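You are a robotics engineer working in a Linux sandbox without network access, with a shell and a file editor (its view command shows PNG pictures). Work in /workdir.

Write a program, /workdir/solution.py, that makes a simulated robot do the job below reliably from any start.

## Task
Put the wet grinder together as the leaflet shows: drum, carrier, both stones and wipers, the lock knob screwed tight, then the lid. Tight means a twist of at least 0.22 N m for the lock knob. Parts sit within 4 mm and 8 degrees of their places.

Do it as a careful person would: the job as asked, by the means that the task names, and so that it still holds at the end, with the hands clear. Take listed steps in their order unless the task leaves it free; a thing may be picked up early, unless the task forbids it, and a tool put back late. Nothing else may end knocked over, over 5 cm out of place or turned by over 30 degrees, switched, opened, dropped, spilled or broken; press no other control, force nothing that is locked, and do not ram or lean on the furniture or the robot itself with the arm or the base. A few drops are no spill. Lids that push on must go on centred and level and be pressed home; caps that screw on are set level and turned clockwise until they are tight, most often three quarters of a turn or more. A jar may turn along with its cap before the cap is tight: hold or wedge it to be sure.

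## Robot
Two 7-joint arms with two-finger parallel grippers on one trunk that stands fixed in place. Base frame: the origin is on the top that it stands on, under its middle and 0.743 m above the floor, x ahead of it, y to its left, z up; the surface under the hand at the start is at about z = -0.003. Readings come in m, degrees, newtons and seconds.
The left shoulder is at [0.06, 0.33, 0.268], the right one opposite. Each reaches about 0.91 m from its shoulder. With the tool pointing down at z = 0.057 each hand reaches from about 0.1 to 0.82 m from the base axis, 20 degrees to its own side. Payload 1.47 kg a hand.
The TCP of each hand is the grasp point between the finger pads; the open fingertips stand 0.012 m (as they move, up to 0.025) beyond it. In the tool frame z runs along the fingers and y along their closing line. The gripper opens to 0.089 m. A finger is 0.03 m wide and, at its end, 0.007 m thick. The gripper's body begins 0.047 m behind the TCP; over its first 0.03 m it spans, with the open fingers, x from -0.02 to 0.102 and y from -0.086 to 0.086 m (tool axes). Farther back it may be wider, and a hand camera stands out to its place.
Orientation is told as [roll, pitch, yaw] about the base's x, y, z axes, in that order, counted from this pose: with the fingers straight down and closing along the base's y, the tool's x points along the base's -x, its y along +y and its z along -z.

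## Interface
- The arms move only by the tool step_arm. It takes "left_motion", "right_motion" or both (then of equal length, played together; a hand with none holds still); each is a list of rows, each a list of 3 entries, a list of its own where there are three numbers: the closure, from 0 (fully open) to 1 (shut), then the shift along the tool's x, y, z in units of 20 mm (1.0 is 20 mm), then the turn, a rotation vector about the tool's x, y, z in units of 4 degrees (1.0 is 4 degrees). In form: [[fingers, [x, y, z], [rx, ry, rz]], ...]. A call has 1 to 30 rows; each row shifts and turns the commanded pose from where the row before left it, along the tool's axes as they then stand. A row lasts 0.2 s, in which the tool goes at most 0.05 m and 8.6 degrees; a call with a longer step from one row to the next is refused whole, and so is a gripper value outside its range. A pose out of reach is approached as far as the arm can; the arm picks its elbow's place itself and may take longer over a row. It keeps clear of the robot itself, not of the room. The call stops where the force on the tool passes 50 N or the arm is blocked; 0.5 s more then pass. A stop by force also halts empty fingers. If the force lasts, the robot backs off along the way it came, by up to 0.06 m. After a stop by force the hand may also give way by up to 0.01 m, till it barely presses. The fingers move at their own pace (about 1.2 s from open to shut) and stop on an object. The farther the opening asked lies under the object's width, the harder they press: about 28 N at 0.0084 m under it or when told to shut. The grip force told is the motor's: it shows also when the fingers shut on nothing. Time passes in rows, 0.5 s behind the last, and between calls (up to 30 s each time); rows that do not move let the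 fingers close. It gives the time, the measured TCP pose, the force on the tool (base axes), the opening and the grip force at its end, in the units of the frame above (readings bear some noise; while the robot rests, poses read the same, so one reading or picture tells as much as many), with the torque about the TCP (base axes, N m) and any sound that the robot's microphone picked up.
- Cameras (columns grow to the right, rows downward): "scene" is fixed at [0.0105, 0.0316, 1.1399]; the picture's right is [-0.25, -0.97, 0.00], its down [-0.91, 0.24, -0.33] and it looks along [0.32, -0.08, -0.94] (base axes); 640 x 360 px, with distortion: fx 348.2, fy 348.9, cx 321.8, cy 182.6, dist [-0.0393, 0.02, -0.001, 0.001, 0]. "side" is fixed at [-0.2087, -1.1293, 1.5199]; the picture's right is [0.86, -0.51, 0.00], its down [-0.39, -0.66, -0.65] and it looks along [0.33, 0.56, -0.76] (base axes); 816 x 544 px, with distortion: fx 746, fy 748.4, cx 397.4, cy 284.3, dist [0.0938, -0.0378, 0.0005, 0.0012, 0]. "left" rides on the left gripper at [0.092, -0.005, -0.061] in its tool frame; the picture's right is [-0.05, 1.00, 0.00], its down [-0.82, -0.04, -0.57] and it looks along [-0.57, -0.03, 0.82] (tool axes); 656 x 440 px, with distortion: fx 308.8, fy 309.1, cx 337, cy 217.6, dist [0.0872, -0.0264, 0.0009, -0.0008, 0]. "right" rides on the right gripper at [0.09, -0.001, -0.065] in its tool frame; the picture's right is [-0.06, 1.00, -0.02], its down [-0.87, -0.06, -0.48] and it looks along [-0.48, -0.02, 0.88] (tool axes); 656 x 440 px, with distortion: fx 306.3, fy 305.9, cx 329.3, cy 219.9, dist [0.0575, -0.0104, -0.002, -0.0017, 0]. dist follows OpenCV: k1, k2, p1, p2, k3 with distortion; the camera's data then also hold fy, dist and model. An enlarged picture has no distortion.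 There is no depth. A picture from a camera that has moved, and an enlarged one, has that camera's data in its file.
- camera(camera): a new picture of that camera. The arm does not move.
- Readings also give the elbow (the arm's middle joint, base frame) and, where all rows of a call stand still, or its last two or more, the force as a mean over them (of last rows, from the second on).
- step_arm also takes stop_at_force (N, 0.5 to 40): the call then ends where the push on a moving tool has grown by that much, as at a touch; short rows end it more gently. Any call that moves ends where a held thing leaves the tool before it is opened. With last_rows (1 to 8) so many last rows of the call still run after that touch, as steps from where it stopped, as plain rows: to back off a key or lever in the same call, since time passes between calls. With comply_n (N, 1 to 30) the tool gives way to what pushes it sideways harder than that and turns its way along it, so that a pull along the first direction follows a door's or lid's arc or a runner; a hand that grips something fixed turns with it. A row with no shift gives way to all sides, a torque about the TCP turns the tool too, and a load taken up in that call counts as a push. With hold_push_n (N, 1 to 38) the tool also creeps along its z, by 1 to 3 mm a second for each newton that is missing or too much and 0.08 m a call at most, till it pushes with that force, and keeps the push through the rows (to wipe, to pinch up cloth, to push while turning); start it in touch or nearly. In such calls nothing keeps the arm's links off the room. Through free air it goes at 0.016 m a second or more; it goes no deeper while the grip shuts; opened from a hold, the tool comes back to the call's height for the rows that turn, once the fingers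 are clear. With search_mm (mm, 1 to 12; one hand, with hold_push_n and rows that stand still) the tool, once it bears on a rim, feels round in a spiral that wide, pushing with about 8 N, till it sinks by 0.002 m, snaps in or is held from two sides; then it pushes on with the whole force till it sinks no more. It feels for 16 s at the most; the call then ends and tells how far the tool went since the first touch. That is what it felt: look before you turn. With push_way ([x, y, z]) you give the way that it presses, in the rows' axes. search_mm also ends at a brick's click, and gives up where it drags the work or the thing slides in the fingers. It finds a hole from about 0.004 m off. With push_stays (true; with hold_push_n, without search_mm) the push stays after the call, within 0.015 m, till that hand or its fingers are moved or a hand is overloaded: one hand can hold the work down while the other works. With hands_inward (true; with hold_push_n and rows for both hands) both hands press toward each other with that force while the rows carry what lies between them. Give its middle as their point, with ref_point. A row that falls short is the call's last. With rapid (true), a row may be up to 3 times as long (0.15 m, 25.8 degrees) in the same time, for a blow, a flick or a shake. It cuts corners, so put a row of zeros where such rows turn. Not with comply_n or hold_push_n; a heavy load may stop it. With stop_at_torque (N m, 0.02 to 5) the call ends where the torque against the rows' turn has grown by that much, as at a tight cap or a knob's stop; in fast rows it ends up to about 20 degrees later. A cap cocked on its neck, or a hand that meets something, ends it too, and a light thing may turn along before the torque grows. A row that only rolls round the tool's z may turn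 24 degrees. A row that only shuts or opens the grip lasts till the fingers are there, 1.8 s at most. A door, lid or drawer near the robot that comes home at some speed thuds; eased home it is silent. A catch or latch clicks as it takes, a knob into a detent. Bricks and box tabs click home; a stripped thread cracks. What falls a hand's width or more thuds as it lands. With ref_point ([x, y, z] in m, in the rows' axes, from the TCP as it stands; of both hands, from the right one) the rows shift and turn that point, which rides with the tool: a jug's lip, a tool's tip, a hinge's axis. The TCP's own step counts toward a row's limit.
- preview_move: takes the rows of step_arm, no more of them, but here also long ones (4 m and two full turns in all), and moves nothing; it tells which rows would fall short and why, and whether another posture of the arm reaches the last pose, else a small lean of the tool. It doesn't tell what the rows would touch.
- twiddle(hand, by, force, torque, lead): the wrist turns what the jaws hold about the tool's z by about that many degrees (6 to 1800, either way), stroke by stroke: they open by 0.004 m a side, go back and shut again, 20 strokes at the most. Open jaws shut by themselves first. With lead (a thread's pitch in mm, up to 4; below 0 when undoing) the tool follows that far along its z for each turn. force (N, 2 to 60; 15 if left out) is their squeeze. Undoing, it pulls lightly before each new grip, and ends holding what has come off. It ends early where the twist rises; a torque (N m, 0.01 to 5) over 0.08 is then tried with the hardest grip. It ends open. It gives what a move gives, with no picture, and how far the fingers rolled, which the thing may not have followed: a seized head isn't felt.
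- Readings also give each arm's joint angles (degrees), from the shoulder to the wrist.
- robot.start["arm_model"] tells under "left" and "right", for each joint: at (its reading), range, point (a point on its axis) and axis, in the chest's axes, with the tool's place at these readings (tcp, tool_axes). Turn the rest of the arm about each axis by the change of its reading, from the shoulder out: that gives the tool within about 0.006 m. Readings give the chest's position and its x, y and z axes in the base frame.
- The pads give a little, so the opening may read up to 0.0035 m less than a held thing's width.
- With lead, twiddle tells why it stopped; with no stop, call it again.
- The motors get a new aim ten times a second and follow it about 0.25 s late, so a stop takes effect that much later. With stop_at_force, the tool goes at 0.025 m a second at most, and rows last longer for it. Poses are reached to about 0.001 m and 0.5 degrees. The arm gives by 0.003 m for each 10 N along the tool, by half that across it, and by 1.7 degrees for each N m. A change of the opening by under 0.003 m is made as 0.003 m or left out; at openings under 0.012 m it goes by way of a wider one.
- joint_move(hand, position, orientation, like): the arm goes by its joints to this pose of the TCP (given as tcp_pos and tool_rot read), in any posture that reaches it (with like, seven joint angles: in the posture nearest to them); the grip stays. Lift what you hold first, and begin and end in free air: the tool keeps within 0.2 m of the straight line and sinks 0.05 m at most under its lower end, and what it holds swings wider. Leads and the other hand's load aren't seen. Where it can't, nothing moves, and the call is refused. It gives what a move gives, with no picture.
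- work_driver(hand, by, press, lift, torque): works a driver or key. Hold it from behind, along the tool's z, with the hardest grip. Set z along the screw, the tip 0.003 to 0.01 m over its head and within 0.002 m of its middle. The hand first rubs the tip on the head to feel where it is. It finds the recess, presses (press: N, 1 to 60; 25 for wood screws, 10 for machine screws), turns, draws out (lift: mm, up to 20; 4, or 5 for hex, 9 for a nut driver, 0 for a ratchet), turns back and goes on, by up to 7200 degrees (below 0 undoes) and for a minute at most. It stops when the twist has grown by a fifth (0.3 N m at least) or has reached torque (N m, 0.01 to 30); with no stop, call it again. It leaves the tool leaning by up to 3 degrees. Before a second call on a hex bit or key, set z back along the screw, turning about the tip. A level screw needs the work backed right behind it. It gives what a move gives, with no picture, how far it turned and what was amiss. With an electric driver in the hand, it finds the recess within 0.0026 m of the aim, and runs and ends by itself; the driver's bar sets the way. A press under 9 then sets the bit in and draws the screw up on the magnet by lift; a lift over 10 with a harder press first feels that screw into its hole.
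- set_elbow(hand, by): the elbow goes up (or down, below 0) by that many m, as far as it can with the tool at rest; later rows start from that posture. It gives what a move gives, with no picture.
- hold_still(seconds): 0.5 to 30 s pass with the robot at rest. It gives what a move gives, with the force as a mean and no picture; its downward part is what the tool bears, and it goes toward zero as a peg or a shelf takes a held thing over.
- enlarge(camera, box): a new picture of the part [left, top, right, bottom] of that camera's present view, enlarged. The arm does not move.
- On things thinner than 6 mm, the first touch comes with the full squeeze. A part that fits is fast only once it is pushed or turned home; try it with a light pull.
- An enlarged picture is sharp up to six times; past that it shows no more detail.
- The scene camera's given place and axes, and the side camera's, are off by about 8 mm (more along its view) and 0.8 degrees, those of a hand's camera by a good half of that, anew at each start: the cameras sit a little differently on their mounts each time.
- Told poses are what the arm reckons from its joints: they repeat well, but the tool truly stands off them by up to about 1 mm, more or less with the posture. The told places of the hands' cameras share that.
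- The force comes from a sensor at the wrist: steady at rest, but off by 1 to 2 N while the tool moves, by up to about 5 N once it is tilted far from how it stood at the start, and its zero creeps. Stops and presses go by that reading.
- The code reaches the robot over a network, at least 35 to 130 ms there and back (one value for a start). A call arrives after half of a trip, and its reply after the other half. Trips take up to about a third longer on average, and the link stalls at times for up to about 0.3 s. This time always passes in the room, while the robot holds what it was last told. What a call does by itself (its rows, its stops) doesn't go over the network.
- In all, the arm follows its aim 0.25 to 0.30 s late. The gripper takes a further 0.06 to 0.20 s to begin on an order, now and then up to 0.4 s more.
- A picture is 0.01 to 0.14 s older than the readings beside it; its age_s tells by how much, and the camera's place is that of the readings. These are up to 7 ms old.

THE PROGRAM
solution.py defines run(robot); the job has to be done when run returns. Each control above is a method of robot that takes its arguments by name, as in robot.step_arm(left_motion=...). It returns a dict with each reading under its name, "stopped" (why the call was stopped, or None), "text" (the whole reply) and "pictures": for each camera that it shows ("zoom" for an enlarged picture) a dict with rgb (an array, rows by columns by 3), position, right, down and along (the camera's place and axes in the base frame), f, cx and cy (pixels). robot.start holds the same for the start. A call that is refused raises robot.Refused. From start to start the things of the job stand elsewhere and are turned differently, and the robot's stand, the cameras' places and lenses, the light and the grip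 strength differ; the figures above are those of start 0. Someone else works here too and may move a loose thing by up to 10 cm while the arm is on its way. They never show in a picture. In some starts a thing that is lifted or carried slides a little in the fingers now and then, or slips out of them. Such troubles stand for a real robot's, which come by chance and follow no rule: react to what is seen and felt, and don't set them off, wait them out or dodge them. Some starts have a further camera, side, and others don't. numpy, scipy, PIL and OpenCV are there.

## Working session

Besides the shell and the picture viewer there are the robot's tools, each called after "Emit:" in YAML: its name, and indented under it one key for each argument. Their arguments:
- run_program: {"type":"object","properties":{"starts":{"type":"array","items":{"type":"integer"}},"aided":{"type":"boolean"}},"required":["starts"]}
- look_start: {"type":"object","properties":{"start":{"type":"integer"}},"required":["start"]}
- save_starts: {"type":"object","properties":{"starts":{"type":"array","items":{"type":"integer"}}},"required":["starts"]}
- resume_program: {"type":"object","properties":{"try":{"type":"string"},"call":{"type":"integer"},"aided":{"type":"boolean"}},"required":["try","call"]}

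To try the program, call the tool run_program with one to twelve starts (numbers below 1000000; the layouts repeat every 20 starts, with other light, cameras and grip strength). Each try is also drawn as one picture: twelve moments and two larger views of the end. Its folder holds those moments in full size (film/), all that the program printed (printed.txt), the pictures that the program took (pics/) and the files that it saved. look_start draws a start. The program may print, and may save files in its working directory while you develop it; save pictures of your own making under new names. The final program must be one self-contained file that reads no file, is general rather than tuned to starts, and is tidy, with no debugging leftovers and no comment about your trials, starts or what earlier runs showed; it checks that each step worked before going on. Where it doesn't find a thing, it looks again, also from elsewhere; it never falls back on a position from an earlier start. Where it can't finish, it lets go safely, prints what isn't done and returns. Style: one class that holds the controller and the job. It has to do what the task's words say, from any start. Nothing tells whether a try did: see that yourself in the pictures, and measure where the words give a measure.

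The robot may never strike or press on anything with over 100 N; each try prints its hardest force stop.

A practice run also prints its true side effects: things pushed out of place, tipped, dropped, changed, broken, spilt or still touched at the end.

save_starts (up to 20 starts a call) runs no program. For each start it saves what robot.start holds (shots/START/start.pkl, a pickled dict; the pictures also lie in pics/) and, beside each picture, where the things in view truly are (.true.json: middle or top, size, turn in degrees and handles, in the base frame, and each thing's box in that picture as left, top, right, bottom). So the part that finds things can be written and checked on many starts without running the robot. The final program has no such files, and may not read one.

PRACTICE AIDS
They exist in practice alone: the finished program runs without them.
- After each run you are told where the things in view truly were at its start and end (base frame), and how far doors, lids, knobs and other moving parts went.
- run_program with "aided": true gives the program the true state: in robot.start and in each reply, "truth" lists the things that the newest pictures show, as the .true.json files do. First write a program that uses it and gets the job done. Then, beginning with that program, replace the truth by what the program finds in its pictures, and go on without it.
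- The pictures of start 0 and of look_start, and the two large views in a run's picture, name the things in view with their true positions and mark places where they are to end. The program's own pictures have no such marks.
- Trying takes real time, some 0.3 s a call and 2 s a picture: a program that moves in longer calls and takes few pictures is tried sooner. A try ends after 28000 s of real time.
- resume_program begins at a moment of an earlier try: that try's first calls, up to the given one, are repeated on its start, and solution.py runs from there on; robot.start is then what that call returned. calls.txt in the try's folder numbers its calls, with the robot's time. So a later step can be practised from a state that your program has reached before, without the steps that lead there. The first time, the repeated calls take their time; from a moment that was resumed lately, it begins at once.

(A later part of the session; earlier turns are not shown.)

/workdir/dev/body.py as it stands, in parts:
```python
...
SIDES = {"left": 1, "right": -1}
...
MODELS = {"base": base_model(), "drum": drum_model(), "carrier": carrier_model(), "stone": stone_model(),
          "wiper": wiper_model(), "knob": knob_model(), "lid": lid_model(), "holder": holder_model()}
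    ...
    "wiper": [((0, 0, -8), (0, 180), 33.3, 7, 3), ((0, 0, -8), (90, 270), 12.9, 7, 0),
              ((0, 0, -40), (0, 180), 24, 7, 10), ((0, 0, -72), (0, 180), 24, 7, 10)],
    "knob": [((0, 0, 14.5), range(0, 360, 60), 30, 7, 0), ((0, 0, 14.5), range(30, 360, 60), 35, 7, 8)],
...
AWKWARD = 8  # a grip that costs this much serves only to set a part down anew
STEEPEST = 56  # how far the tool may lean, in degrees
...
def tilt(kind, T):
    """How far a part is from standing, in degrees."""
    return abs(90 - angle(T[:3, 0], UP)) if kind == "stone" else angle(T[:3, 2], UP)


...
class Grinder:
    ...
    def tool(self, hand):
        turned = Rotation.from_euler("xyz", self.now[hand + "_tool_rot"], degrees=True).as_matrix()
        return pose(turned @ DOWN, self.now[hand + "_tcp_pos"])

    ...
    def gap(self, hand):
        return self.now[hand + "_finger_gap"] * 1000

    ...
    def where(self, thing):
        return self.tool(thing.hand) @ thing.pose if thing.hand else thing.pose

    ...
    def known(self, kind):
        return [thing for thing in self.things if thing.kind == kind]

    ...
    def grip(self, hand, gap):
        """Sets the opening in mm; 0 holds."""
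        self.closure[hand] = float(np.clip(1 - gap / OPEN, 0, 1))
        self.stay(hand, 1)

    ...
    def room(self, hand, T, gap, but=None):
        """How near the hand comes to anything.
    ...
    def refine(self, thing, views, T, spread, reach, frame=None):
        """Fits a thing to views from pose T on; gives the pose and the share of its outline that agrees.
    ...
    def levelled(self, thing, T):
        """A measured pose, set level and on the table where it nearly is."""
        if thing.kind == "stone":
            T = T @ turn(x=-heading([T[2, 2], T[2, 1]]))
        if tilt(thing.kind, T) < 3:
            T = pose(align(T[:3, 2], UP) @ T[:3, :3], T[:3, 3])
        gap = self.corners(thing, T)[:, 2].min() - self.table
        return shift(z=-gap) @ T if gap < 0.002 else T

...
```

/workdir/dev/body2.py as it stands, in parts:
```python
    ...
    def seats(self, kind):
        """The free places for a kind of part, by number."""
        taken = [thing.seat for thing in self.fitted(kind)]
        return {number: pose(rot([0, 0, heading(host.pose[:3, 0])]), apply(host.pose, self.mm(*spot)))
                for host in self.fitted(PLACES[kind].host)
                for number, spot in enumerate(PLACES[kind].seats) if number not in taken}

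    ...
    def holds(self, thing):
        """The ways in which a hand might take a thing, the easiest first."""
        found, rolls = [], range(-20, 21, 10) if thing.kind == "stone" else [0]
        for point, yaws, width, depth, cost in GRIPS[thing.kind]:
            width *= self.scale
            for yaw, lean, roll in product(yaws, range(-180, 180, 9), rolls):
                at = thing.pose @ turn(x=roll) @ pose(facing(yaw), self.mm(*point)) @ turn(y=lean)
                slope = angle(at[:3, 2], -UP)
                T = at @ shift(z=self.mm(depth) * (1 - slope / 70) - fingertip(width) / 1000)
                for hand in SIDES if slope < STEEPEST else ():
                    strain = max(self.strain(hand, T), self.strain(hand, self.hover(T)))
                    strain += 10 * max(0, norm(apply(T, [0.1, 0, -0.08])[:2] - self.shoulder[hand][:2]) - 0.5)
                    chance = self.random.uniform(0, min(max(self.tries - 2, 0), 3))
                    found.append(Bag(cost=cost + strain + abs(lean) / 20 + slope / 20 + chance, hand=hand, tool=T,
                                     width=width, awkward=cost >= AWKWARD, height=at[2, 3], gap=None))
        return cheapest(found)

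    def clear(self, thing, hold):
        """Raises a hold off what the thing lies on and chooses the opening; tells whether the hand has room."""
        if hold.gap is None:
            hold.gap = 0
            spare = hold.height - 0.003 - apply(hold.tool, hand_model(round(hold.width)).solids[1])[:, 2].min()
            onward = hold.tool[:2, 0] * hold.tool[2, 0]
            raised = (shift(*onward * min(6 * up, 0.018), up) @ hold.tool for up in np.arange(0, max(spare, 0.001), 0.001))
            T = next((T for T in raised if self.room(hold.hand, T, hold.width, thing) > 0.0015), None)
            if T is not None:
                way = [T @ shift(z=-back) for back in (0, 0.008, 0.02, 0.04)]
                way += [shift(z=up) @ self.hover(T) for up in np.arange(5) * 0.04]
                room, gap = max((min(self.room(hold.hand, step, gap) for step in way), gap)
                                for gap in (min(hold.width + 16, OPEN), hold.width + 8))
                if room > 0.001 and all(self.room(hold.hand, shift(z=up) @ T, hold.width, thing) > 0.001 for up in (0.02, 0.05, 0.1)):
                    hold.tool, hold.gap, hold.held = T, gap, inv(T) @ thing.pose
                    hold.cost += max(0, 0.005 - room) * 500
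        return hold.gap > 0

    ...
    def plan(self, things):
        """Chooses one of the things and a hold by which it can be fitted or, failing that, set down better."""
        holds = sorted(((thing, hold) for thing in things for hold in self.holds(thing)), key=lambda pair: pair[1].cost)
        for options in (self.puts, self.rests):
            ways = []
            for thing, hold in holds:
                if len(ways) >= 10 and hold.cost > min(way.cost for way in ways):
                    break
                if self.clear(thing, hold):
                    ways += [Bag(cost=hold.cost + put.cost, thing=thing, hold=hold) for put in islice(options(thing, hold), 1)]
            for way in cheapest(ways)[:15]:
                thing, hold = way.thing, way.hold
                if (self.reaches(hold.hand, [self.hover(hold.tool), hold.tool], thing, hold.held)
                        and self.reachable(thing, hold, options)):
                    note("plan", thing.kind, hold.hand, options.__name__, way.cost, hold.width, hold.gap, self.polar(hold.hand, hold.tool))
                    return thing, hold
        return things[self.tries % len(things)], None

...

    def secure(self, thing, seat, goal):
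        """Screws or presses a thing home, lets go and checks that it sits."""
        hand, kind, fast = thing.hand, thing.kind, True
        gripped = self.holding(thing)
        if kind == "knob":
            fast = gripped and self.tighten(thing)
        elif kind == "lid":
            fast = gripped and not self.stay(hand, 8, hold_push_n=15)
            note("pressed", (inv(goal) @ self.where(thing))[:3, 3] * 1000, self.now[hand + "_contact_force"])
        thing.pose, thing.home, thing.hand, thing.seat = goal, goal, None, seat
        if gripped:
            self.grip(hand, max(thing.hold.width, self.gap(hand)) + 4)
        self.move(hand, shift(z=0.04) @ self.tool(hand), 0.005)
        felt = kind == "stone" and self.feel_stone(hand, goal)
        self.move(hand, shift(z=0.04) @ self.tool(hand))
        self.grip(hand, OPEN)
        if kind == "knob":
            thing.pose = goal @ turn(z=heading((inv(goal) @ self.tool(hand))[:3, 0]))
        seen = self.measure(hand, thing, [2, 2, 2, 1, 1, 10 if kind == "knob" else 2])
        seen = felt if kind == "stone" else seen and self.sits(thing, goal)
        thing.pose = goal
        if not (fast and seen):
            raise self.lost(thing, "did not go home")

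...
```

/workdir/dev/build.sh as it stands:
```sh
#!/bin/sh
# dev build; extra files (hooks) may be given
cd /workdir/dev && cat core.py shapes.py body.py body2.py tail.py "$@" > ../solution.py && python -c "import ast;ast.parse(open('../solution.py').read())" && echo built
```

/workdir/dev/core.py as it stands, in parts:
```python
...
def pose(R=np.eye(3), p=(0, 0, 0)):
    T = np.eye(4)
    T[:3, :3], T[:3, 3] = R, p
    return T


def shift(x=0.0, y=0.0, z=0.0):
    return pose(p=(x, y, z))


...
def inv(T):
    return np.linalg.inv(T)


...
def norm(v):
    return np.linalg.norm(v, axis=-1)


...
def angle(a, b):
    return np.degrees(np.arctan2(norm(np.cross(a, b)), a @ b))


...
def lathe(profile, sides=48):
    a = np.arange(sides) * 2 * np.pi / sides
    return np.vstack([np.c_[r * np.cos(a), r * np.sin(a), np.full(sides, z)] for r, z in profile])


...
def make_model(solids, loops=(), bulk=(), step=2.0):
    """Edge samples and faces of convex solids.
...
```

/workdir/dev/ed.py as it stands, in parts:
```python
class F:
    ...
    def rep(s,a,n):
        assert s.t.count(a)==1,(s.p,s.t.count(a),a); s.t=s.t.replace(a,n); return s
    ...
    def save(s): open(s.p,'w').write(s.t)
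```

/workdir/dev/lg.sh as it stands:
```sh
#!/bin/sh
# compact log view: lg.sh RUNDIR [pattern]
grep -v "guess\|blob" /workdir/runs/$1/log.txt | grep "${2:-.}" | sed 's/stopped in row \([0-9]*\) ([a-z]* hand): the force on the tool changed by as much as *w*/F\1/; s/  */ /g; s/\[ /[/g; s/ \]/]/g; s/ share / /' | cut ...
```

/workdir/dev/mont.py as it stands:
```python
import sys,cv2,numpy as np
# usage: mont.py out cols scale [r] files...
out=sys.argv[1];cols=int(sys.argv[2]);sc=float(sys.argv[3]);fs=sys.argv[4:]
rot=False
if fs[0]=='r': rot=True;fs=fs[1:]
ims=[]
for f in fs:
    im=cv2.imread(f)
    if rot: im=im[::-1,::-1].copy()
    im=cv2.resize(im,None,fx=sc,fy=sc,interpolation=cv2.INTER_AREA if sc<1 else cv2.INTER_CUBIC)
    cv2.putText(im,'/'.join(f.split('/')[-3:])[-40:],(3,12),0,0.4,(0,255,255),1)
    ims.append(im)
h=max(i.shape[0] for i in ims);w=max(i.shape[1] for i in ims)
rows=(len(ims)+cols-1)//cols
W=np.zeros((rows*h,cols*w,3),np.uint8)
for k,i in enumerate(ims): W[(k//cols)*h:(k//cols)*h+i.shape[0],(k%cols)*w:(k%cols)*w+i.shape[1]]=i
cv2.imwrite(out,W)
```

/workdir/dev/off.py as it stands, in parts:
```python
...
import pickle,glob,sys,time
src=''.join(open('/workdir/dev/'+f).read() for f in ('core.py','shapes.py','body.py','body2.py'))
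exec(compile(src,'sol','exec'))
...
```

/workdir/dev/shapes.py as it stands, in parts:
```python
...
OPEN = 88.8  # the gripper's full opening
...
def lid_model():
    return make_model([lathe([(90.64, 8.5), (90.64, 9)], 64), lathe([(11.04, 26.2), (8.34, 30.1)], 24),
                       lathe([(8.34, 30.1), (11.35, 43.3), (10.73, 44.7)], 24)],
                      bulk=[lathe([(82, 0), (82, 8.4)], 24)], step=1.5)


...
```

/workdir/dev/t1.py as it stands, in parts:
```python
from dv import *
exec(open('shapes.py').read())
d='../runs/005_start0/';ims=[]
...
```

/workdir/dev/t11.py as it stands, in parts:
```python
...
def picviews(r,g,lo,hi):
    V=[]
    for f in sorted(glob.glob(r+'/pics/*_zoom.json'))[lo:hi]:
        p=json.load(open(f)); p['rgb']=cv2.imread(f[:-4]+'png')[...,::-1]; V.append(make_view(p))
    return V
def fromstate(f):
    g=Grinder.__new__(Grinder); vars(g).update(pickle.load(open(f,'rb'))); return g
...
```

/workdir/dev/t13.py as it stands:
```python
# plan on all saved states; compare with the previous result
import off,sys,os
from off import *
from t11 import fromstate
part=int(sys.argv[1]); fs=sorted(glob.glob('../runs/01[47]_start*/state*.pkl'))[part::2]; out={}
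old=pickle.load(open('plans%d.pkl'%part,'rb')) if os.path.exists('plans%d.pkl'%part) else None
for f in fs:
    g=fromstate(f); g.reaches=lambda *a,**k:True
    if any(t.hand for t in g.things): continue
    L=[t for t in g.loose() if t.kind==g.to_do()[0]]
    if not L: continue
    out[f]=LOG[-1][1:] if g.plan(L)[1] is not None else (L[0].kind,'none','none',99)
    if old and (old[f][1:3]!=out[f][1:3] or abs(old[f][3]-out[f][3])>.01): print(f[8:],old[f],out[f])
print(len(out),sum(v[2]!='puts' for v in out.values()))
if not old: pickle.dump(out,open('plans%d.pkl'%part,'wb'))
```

```bash
cd /workdir/dev; ./lg.sh 028_start9 "" 170 | awk -F'[][]' '$2>=760 && $2<=830'; sed -n 780,800p ../runs/028_start9/calls.txt | cut -c1-200; ./lg.sh 029_start132 "" 200 | head -40; cat hook_exp.py
```

```text
[766] v092 found lid 0.87 [401.35 -284.79 -8.58 0.21 -2.09]
[766] == install lid try 2 cpu 158
[768] plan lid right puts 0.1578 25.6062 41.6062 [0.34 7.55 0.05 170.36 0. 0.]
[772] v093 measure lid 0.94 [-0.1 0.4 -0.43 -0.07 -0.12 -0.26]
[777] grip 24.4 25.6062 27.0 [-0.3, -0.1, 1.2]
[778] v094 hold lid 0.93 [-0.26 0.66 0.13 -0.05 -0.04 -0.03]
[779] lifted 24.4 [0.2, 0.5, -0.7] None
[782] v095 hold lid 0.84 [-0.17 -0.29 0.01 0.1 -0.19 0.]
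[783] v096 measure drum 0.62 [0.53 -1.57 1.14 -0.1 0.08 0.]
[785] lowered lid 0.0 None [-0.5 0.32 -1.34] [0.7, 0.5, 3.0] [-0.38, -0.08, 0.03]
[786] pressed [0.32 0.65 -1.24] [-2.2, -2.6, 13.7]
[791] v097 measure lid 0.75 [-2.02 -1.26 -6.82 0.04 0.03 0.78]
[791] MISHAP the lid did not go home
[800] v098 found lid 0.63 [309.65 82.91 189.66 1.99 -1.78]
[800] == install lid try 3 cpu 161
[802] plan lid left puts 0.1236 25.6062 41.6062 [0.35 -44.72 0.25 192.96 -0. 0.]
[805] v099 measure lid 0.37 [1.52 1.76 1.17 0.25 -0.2 0.68]
[805] MISHAP the lid is no longer where it was
[813] v100 found lid 0.63 [309.65 83.54 190.41 2.75 -0.25]
[813] == install lid try 4 cpu 165
[815] plan lid left puts 0.3456 25.6062 41.6062 [0.35 -44.64 0.25 74.43 -0. 0.]
[819] v101 measure lid 0.24 [-0.79 -0.21 -0.41 0.37 -0.28 -1.]
[819] MISHAP the lid is no longer where it was
[827] v102 found lid 0.63 [309.66 83.6 190.23 2.88 -0.05]
[827] == install lid try 5 cpu 169
[829] plan lid left puts 0.6398 25.6062 41.6062 [0.35 -44.63 0.25 194.62 0. -0.]
780 1830.6 s preview_move
781 1836.6 s step_arm
782 1836.7 s enlarge
783 1836.8 s enlarge
784 1838.2 s step_arm
785 1841.8 s step_arm
786 1844.1 s step_arm
787 1846.5 s step_arm
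788 1849.3 s step_arm
789 1850.7 s step_arm
790 1852.3 s step_arm
791 1852.4 s enlarge
792 1859.2 s step_arm
793 1860.8 s step_arm
794 1860.9 s preview_move
795 1865.9 s step_arm
796 1866.0 s enlarge
797 1866.0 s preview_move
798 1872.6 s step_arm
799 1874.7 s step_arm
800 1874.7 s enlarge
[320] plan lid right puts 0.0088 26.2887 42.2887 [0.43 -19.93 0.05 232.06 0. 0.]
[323] v000 measure lid 0.93 [-0.58 1.15 -0.57 0.01 -0.13 0.51]
[327] grip 25.2 26.2887 21.8 [-0.4, -0.6, 0.5]
[328] v001 hold lid 0.92 [0.36 -0.1 0.2 0.04 -0.15 -0.06]
[329] lifted 25.2 [-0.4, -0.4, -1.4] None
[332] v002 hold lid 0.92 [0.3 0.35 0.21 -0.06 0.05 -0.06]
[333] v003 measure drum 0.59 [1.51 -0.3 0.98 -0.1 -0.03 -0.01]
[335] X hover (0, 0) [0.27 0.31 22.24] [0. 0. 104.] [-0.2 -0.4 -1.2] [0.06 -0.01 -0.03]
[337] X low False [0.57 0.47 -1.46] [0. 0. 81.] [-0.3 -0.4 2.2] [0.04 -0.22 -0.09]
[339] X press [0.71 0.81 -1.46] [0. 1. 81.] [-6.1 -4.8 15.] [-0.01 0.05 0.03]
[341] X open 30.5 [0. 0. 81.]
[344] v004 hold lid 0.93 [0.27 0.08 0.1 -0.06 -0.06 -0.07]
[345] v005 measure drum 0.47 [1.6 -0.2 1.05 -0.11 -0.02 -0.]
[347] X hover (-1.5, -1.5) [-0.89 -1.67 21.41] [-3. -2. 103.] [-0.1 -0.6 -1.2] [0.1 0.01 -0.04]
[349] X low True [0.11 -0.62 0.22] [-2. -1. 82.] [-0.2 -0.3 -0.9] [0.09 -0.07 -0.03]
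[351] X press [2.13 0.94 -0.68] [0. 1. 81.] [-2.3 -1.7 13.4] [0.11 0. -0.01]
[353] X open 30.5 [0. 1. 81.]
[356] v006 hold lid 0.92 [-0.48 -0.19 -0.54 0.09 -0.44 -0.19]
[357] v007 measure drum 0.52 [1.58 -0.42 1.1 -0.09 -0. -0.01]
[359] X hover (1.5, 1.5) [0.73 1.85 21.85] [0. 2. 103.] [-0.4 -0.4 -1.3] [0.05 -0.04 -0.05]
[361] X low True [1.67 0.82 -0.15] [1. 1. 81.] [-1.1 -1.2 0.4] [0.14 -0.08 0.01]
[363] X press [1.67 0.82 -0.15] [0. 1. 81.] [-5.4 -4.4 12.2] [-0.03 0.13 -0.04]
[365] X open 30.5 [0. 1. 81.]
[368] v008 hold lid 0.94 [0.1 -0.4 0.14 0.03 0.18 -0.15]
[369] v009 measure drum 0.47 [1.19 -0.17 0.85 -0.1 -0.01 -0.01]
[371] X hover (-2, 2) [-1.45 1.58 21.61] [-3. 1. 103.] [-0.4 -0.6 -1.4] [0.1 -0.04 -0.06]
[373] X low True [-1.05 1.52 2.91] [-2. 1. 84.] [-0.4 -0.7 -1.2] [0.09 -0.06 -0.05]
[375] X press [0.59 1.23 -0.49] [0. 1. 81.] [-0.8 -6.7 13.8] [-0.08 0.12 -0.08]
[377] X open 30.5 [0. 1. 81.]
[380] v010 hold lid 0.93 [-0.41 0.07 -0.21 0.13 -0.09 -0.14]
[381] v011 measure drum 0.49 [1.16 -0.15 1.09 -0.08 0.01 -0.01]
[384] X hover (2, -2) [1.35 -2.44 21.52] [1. -2. 103.] [-0.6 -0.5 -1.4] [0.08 -0.08 -0.05]
[386] X low True [1.68 -0.87 -0.28] [1. -1. 81.] [-1. -0.4 1.6] [0.06 0.17 0.03]
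[388] X press [2.02 -0.27 -0.28] [1. 0. 81.] [-5.9 -4. 13.7] [0.03 0.13 -0.15]
[390] X open 30.5 [1. 0. 81.]
[393] v012 hold lid 0.93 [0.08 -0.03 0.03 -0.06 -0.15 -0.13]
[394] v013 measure drum 0.49 [1.13 -0.03 0.96 -0.09 -0.03 -0.01]
[396] X hover (-2.5, -2.5) [-2.27 -2.99 21.29] [-3. -3. 102.] [-0.4 -0.6 -1.2] [0.09 -0.05 -0.06]
[398] X low True [-1.81 -2.16 3.79] [-2. -3. 85.] [0.4 -0.4 0.6] [0.09 0.02 -0.04]
[400] v014 hold lid 0.90 [-1.23 0.07 -0.17 0.01 -2.11 -0.18]
def setup(g):
    lid,hold=g.plan(g.known('lid')); h=hold.hand; g.pick(lid,hold); g.lift(lid)
    put=g.reachable(lid,hold,g.puts); g.travel(h,shift(z=.022)@put.tool)
    def tr():
        t={x['name']:np.array(x['centre'])*1000 for x in g.robot.camera(camera=h)['truth']}
        return t['grinder lid']-t['grinder drum']
    drum=g.fitted('drum')[0]
    def F(): return np.array(g.now[h+'_contact_force']),np.array(g.now[h+'_moment'])
    for off in ((0,0),(-1.5,-1.5),(1.5,1.5),(-2,2),(2,-2),(-2.5,-2.5),(3,3)):
        g.measure_hold(lid); drum.pose=drum.home
        g.measure(h,drum,WOBBLE['drum'],None,drum.pose@shift(z=g.mm(72)))
        goal=g.seats('lid')[0]; T=shift(*np.array(off)/1000)@g.seating('lid',lid.pose,goal,put.tool)
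        def E(): return (g.where(lid)-goal)[:3,3]*1000
        g.settle(h,shift(z=.022)@T); note('X hover',off,E(),tr(),*F())
        st=g.move(h,shift(z=-.003)@T,.002,stop_at_force=6); note('X low',bool(st),E(),tr(),*F())
        if E()[2]<3.3:
            g.stay(h,8,hold_push_n=15); note('X press',E(),tr(),*F())
            g.grip(h,hold.width+4); note('X open',g.gap(h),tr())
            g.grip(h,0)
        g.move(h,shift(z=.022)@T,.005)
    raise SystemError
```

```bash
cd /workdir/dev; for r in ../runs/017_* ../runs/014_* ../runs/028_start9; do n=$(grep pressed $r/log.txt | head -1 | sed 's/\[\([0-9]*\)\].*/\1/'); [ -n "$n" ] && echo $(basename $r) $(sed -n "$((n-1)),$((n+4))p" $r/calls.txt | awk '{if(p)printf "%.1f ",$2-p; p=$2}'); done; python t14.py; ls ../runs/028_start9 | grep -v "^v\|^d[0-9]\|^state"; python mont.py m.png 2 0.8 ../runs/028_start9/v095* ../runs/028_start9/v096* ../runs/028_start9/v097* ../runs/028_start9/v099*
```

```text
017_start127 2.3 1.8 2.9 1.4 1.6
017_start132 2.2 2.0 2.6 1.4 1.6
017_start133 2.2 2.4 2.8 1.4 1.6
017_start136 2.2 1.5 2.6 1.4 1.6
017_start138 2.2 1.7 2.6 1.4 1.6
014_start106 2.3 1.9 2.8 1.5 1.8
014_start108 2.2 1.8 2.7 1.4 1.8
014_start110 2.2 1.8 2.8 1.4 1.5
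014_start111 2.3 2.0 2.8 1.6 1.6
014_start112 2.2 1.4 2.8 1.4 1.6
014_start114 2.3 1.4 2.8 1.6 1.8
014_start115 2.2 1.7 2.8 1.5 1.6
014_start117 2.3 1.4 2.9 1.6 1.6
014_start119 2.2 2.2 2.8 1.4 1.8
028_start9 2.3 2.4 2.8 1.4 1.6
w 1
  after [-1.27 -2.39 -5.89] 0.3 0.73 [304.22  78.63 185.47]
  found [309.66  82.93 189.67] 0.0 0.63 meas [311.14  84.65 190.85] 0.38
  found [309.69  83.57 190.35] 0.0 0.64 meas [308.89  83.3  189.92] 0.23
  found [309.66  83.6  190.24] 0.0 0.63 meas [310.85  84.68 191.13] 0.43
w 0.3
  after [ 1.08  0.66 -3.17] 1.3 0.42 [304.22  78.63 185.47]
  found [309.65  82.88 189.12] 0.0 0.68 meas [309.38  82.1  189.08] 0.35
  found [309.77  83.55 189.68] 3.0 0.69 meas [309.86  83.93 189.25] 0.61
  found [310.16  83.8  188.81] 3.8 0.71 meas [310.85  84.1  188.  ] 0.72
w 0.1
  after [2.61 1.36 0.22] 0.3 0.49 [304.22  78.63 185.47]
  found [309.69  82.82 188.85] 0.0 0.74 meas [308.78  81.   188.91] 0.49
  found [310.43  83.89 188.71] 4.3 0.76 meas [310.88  84.68 188.18] 0.85
  found [310.53  83.98 188.28] 4.3 0.73 meas [310.82  84.1  187.99] 0.80
w 0.03
  after [2.6  1.49 0.42] 0.3 0.54 [304.22  78.63 185.47]
  found [309.76  82.72 188.73] 0.0 0.78 meas [308.77  81.17 188.72] 0.53
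  found [310.69  84.16 188.9 ] 4.8 0.79 meas [310.75  84.79 188.58] 0.83
  found [310.67  84.09 188.36] 4.5 0.78 meas [310.82  84.1  188.17] 0.81
calls.txt
film
film.png
log.txt
pics
printed.txt
solution.py
```

View /workdir/dev/m.png

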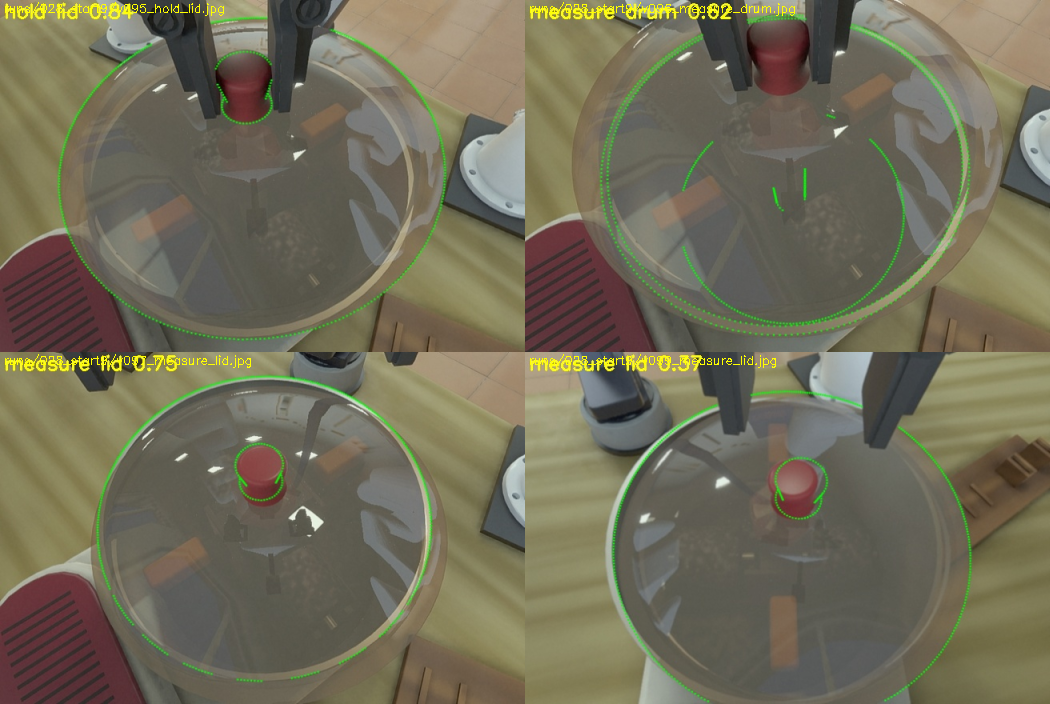

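```bash
cd /workdir/dev; cat > t15.py <<'E'
import off,json,re
from off import *
from t11 import picviews,fromstate
m=MODELS['lid']; w0=m.weight.copy(); rim=norm(m.points[:,:2])>.05
for R in sorted(glob.glob('../runs/01[47]_start*')):
    L=open(R+'/log.txt').read()
    if 'pressed' not in L: continue
    hand=re.findall(r'plan lid (\w+)',L)[-1]; out=[]
    for w in (1,.15):
        g=fromstate(sorted(glob.glob(R+'/state*'))[-1]); V=picviews(R,g,-5,None)
        m.weight=w0*np.where(rim,w,1); lid=g.known('lid')[0]
        for k,v in enumerate(V): v.hand=hand; v.gap=[41,25,25,25,OPEN][k]; v.tool=v.told@inv(g.mount[hand])
        T,s=g.refine(lid,[V[0]],lid.pose,[3,3,.4,.3,.3,3],5); o='pick %s %.2f'%((T-lid.pose)[:3,3]*1000,s)
        t=V[1].tool; H,s=g.refine(lid,[V[1]],T,[3,.3,3,.5,5,.5],5,pose(t[:3,:3],T[:3,3])); o+=' hold %s %.1f %.2f'%((H-T)[:3,3]*1000,tilt('lid',H),s)
        goal=g.seats('lid')[0]; T,s=g.refine(lid,[V[4]],goal,[2,2,2,1,1,2],5); o+=' end %s %.1f %.2f'%((T-goal)[:3,3]*1000,tilt('lid',T),s)
        print(R[8:],w,o.replace('  ',' '))
E
python t15.py; cat ../runs/01[47]_*/log.txt | grep " found " | python -c "
import sys,re,collections,numpy as np
D=collections.defaultdict(list)
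for l in sys.stdin:
    w=l.split(); v=[float(x) for x in l.split('[')[2].rstrip(']\n').split()]
    if w[3]!='holder': D[w[3]].append((v[3],float(w[5])))
for k,v in D.items(): print(k,np.round(sorted(x[0] for x in v)[-6:],1),np.round(sorted(x[1] for x in v)[:6],2))"
```

```text
drum [0.1 0.1 0.1 0.2 0.2 0.2] [0.71 0.78 0.78 0.79 0.8  0.8 ]
lid [179.5 179.6 179.7 179.7 179.8 179.8] [0.86 0.86 0.92 0.93 0.95 0.95]
carrier [0.2 0.2 0.2 0.2 0.2 0.3] [0.75 0.81 0.81 0.81 0.82 0.82]
knob [  0.9   1.    1.4   1.6  90.4 108.3] [0.69 0.82 0.83 0.86 0.86 0.87]
stone [0.8 0.8 0.8 1.  1.1 1.2] [0.73 0.73 0.73 0.74 0.74 0.75]
wiper [2.  2.8 2.8 2.9 4.1 4.2] [0.64 0.67 0.67 0.69 0.69 0.7 ]Traceback (most recent call last):
  File "/workdir/dev/t15.py", line 13, in <module>
    T,s=g.refine(lid,[V[0]],lid.pose,[3,3,.4,.3,.3,3],5); o='pick %s %.2f'%((T-lid.pose)[:3,3]*1000,s)
                      ~^^^
IndexError: list index out of range
```

```bash
cd /workdir/dev; for r in ../runs/01[47]_*; do echo $r $(ls $r/pics 2>/dev/null | wc -l) $(grep -c enlarge $r/calls.txt); done; ls ../runs/017_start127/pics | tail -4
```

```text
../runs/014_start106 0 88
../runs/014_start107 0 64
../runs/014_start108 0 77
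../runs/014_start110 0 96
../runs/014_start111 0 116
../runs/014_start112 0 160
../runs/014_start113 0 67
../runs/014_start114 0 78
../runs/014_start115 0 88
../runs/014_start117 0 148
../runs/014_start118 0 72
../runs/014_start119 0 72
../runs/017_start127 178 85
../runs/017_start132 158 75
../runs/017_start133 158 75
../runs/017_start136 160 76
../runs/017_start137 178 85
../runs/017_start138 212 102
401_zoom.json
401_zoom.png
409_zoom.json
409_zoom.png
```

```bash
cd /workdir/dev; sed -i 's/01\[47\]_start/017_start/' t15.py; python t15.py
```

```text
017_start127 1 pick [-0.26 0.21 -0.99] 0.95 hold [-0.38 0.25 -0.5 ] 0.1 0.91 end [ 0.22 0.27 -0.67] 0.2 0.91
017_start127 0.15 pick [-0.29 0.19 -0.82] 0.91 hold [-0.24 0.27 -0.59] 0.1 0.84 end [ 0.21 0.26 -0.61] 0.2 0.84
017_start132 1 pick [-0.55 1.03 -0.39] 0.93 hold [ 0.27 0.44 -0.32] 0.0 0.91 end [ 2.02 0.31 -0.41] 0.2 0.88
017_start132 0.15 pick [-0.56 1.02 -0.28] 0.89 hold [ 0.17 0.37 -0.33] 0.2 0.78 end [ 2.02 0.28 -0.35] 0.2 0.87
017_start133 1 pick [-0.23 -0.71 -1.51] 0.95 hold [-0.21 -0.09 0.01] 0.1 0.90 end [ 1.39 1.01 -1.03] 0.0 0.89
017_start133 0.15 pick [-0.23 -0.61 -1.24] 0.87 hold [-0.21 -0.23 -0.19] 0.1 0.76 end [ 1.37 0.97 -0.95] 0.1 0.83
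017_start136 1 pick [-0.48 -0.09 -1.45] 0.98 hold [ 0.21 0.01 -0.29] 0.1 0.93 end [-0.26 -0.77 -3.44] 1.4 0.77
017_start136 0.15 pick [-0.46 -0.14 -1.16] 0.96 hold [ 0.15 0.12 -0.41] 0.2 0.81 end [ 0.08 1.21 -1.04] 0.3 0.93
017_start138 1 pick [ 0.19 -0.08 -0.57] 0.94 hold [ 0.18 0.23 -0.15] 0.2 0.90 end [ 0.22 -0.32 0.06] 0.2 0.90
017_start138 0.15 pick [ 0.19 -0.08 -0.46] 0.89 hold [ 0.11 0.18 -0.2 ] 0.2 0.75 end [ 0.21 -0.33 0.14] 0.2 0.87
```

```bash
cd /workdir/dev; cat ed.py; python - <<'E'
from ed import F
F('shapes.py').rep('''    return make_model([lathe([(90.64, 8.5), (90.64, 9)], 64), lathe([(11.04, 26.2), (8.34, 30.1)], 24),
                       lathe([(8.34, 30.1), (11.35, 43.3), (10.73, 44.7)], 24)],
                      bulk=[lathe([(82, 0), (82, 8.4)], 24)], step=1.5)
''','''    """The clear rim counts for little, since the drum's lip shows through it."""
    model = make_model([lathe([(90.64, 8.5), (90.64, 9)], 64), lathe([(11.04, 26.2), (8.34, 30.1)], 24),
                        lathe([(8.34, 30.1), (11.35, 43.3), (10.73, 44.7)], 24)],
                       bulk=[lathe([(82, 0), (82, 8.4)], 24)], step=1.5)
    model.weight[norm(model.points[:, :2]) > 0.05] *= 0.15
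    return model
''').save()
F('body.py').rep('''        if tilt(thing.kind, T) < 3:
''','''        if tilt(thing.kind, T) < (1 if thing.kind == "lid" else 3):
''').rep('''((0, 0, -40), (0, 180), 24, 7, 10), ((0, 0, -72), (0, 180), 24, 7, 10)''','''((0, 0, -40), (0, 180), 24, 10, 10), ((0, 0, -72), (0, 180), 24, 10, 10)''').save()
F('body2.py').rep('''        """The ways in which a hand might take a thing, the easiest first."""
''','''        """The ways in which a hand might take a thing, the easiest first.

        A wiper that points at the hand's camera cannot be measured in the fingers, so it is not fitted that way.
        """
''').rep('''                for hand in SIDES if slope < STEEPEST else ():
''','''                end_on = thing.kind == "wiper" and angle(thing.pose[:3, 2], T[:3, :3] @ (9, 0, -7)) < 24
                for hand in SIDES if slope < STEEPEST else ():
''').rep('''width=width, awkward=cost >= AWKWARD, height=at[2, 3], gap=None))''','''width=width, awkward=cost >= AWKWARD or end_on, gap=None,
                                     height=at[2, 3] - max(0.003, depth / 2000)))''').rep('''spare = hold.height - 0.003 - apply''','''spare = hold.height - apply''').rep('''        if gripped:
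            self.grip(hand, max(thing.hold.width, self.gap(hand)) + 4)
''','''        if gripped:
            self.release(hand, thing)
''').rep('''    def secure(self, thing, seat, goal):
''','''    def release(self, hand, thing):
        """Opens as far as there is room, so that the fingers do not draw a fitted thing back up."""
        width, way = max(thing.hold.width, self.gap(hand)), [shift(z=up) @ self.tool(hand) for up in (0, 0.02, 0.04)]
        roomy = (more for more in (16, 8) if all(self.room(hand, step, width + more, thing) > 0.003 for step in way))
        self.grip(hand, width + next(roomy, 4))

    def secure(self, thing, seat, goal):
''').rep('''        """Chooses one of the things and a hold by which it can be fitted or, failing that, set down better."""''','''        """Chooses one of the things and a hold, if any, by which it can be fitted or else set down better."""''').save()
E
(python t13.py 0 > o0.txt & python t13.py 1 > o1.txt; wait); cat o0.txt o1.txt | cut -c1-260
```

```text
class F:
    def __init__(s,p): s.p=p; s.t=open(p).read()
    def rep(s,a,n):
        assert s.t.count(a)==1,(s.p,s.t.count(a),a); s.t=s.t.replace(a,n); return s
    def cut(s,a,b,n=''):
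        i=s.t.index(a); j=s.t.index(b,i); s.t=s.t[:i]+n+s.t[j:]; return s
    def save(s): open(s.p,'w').write(s.t)
73 8
014_start112/state0370.pkl ('wiper', 'left', 'puts', np.float64(5.740247468572194), np.float64(14.961300094953554), np.float64(30.961300094953554), array([  0.11, -61.71,   0.11,  71.7 , -34.18,  11.3 ])) ('wiper', 'right', 'puts', np.float64(6.747084480085128
72 11
```

```bash
cd /workdir/dev; cut -c250-600 o1.txt; (timeout 560 python mc.py wiper 25 1 > o0.txt & timeout 560 python mc.py wiper 25 2 > o1.txt; wait); cat o0.txt o1.txt | cut -c1-200
```

```text
84480085128), np.float64(38.6210304776708), np.float64(54.6210304776708), array([ 0.56, 85.97,  0.11, 14.02,  2.18, -8.73]))

[[-1.   -0.   -0.07]
 [-0.   -1.   -0.07]
 [-0.    0.   -1.  ]
 [-0.   -0.    1.  ]
 [ 0.    1.   -0.07]
 [ 1.    0.   -0.07]]
014_start114 [238.81 499.16   1.55] tilt 86 near -1 wiper stand 105 28 0s
014_start108 [ 325.84 -126.94    0.2 ] tilt 86 near -1 wiper stand 114 96 1s
014_start111 [413.04 138.52  18.63] tilt 86 near -1 wiper stand 200 40 0s
wiper {'rests': 8, 'FAIL': 3, 'puts': 14}
[[-1.   -0.   -0.07]
 [-0.   -1.   -0.07]
 [-0.    0.   -1.  ]
 [-0.   -0.    1.  ]
 [ 0.    1.   -0.07]
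 [ 1.    0.   -0.07]]
014_start115 [317.25 434.79  -0.53] tilt 86 near -1 wiper stand 99 39 0s
017_start127 [115.31  24.59   2.27] tilt 86 near -1 wiper stand 43 118 1s
017_start127 [265.73 -79.97   2.27] tilt 86 near -1 wiper stand 175 144 1s
014_start106 [266.17 138.35   1.91] tilt 86 near -1 wiper stand 102 132 1s
wiper {'rests': 12, 'puts': 9, 'FAIL': 4}
```

```bash
cd /workdir/dev; ./build.sh
```

```text
built
```

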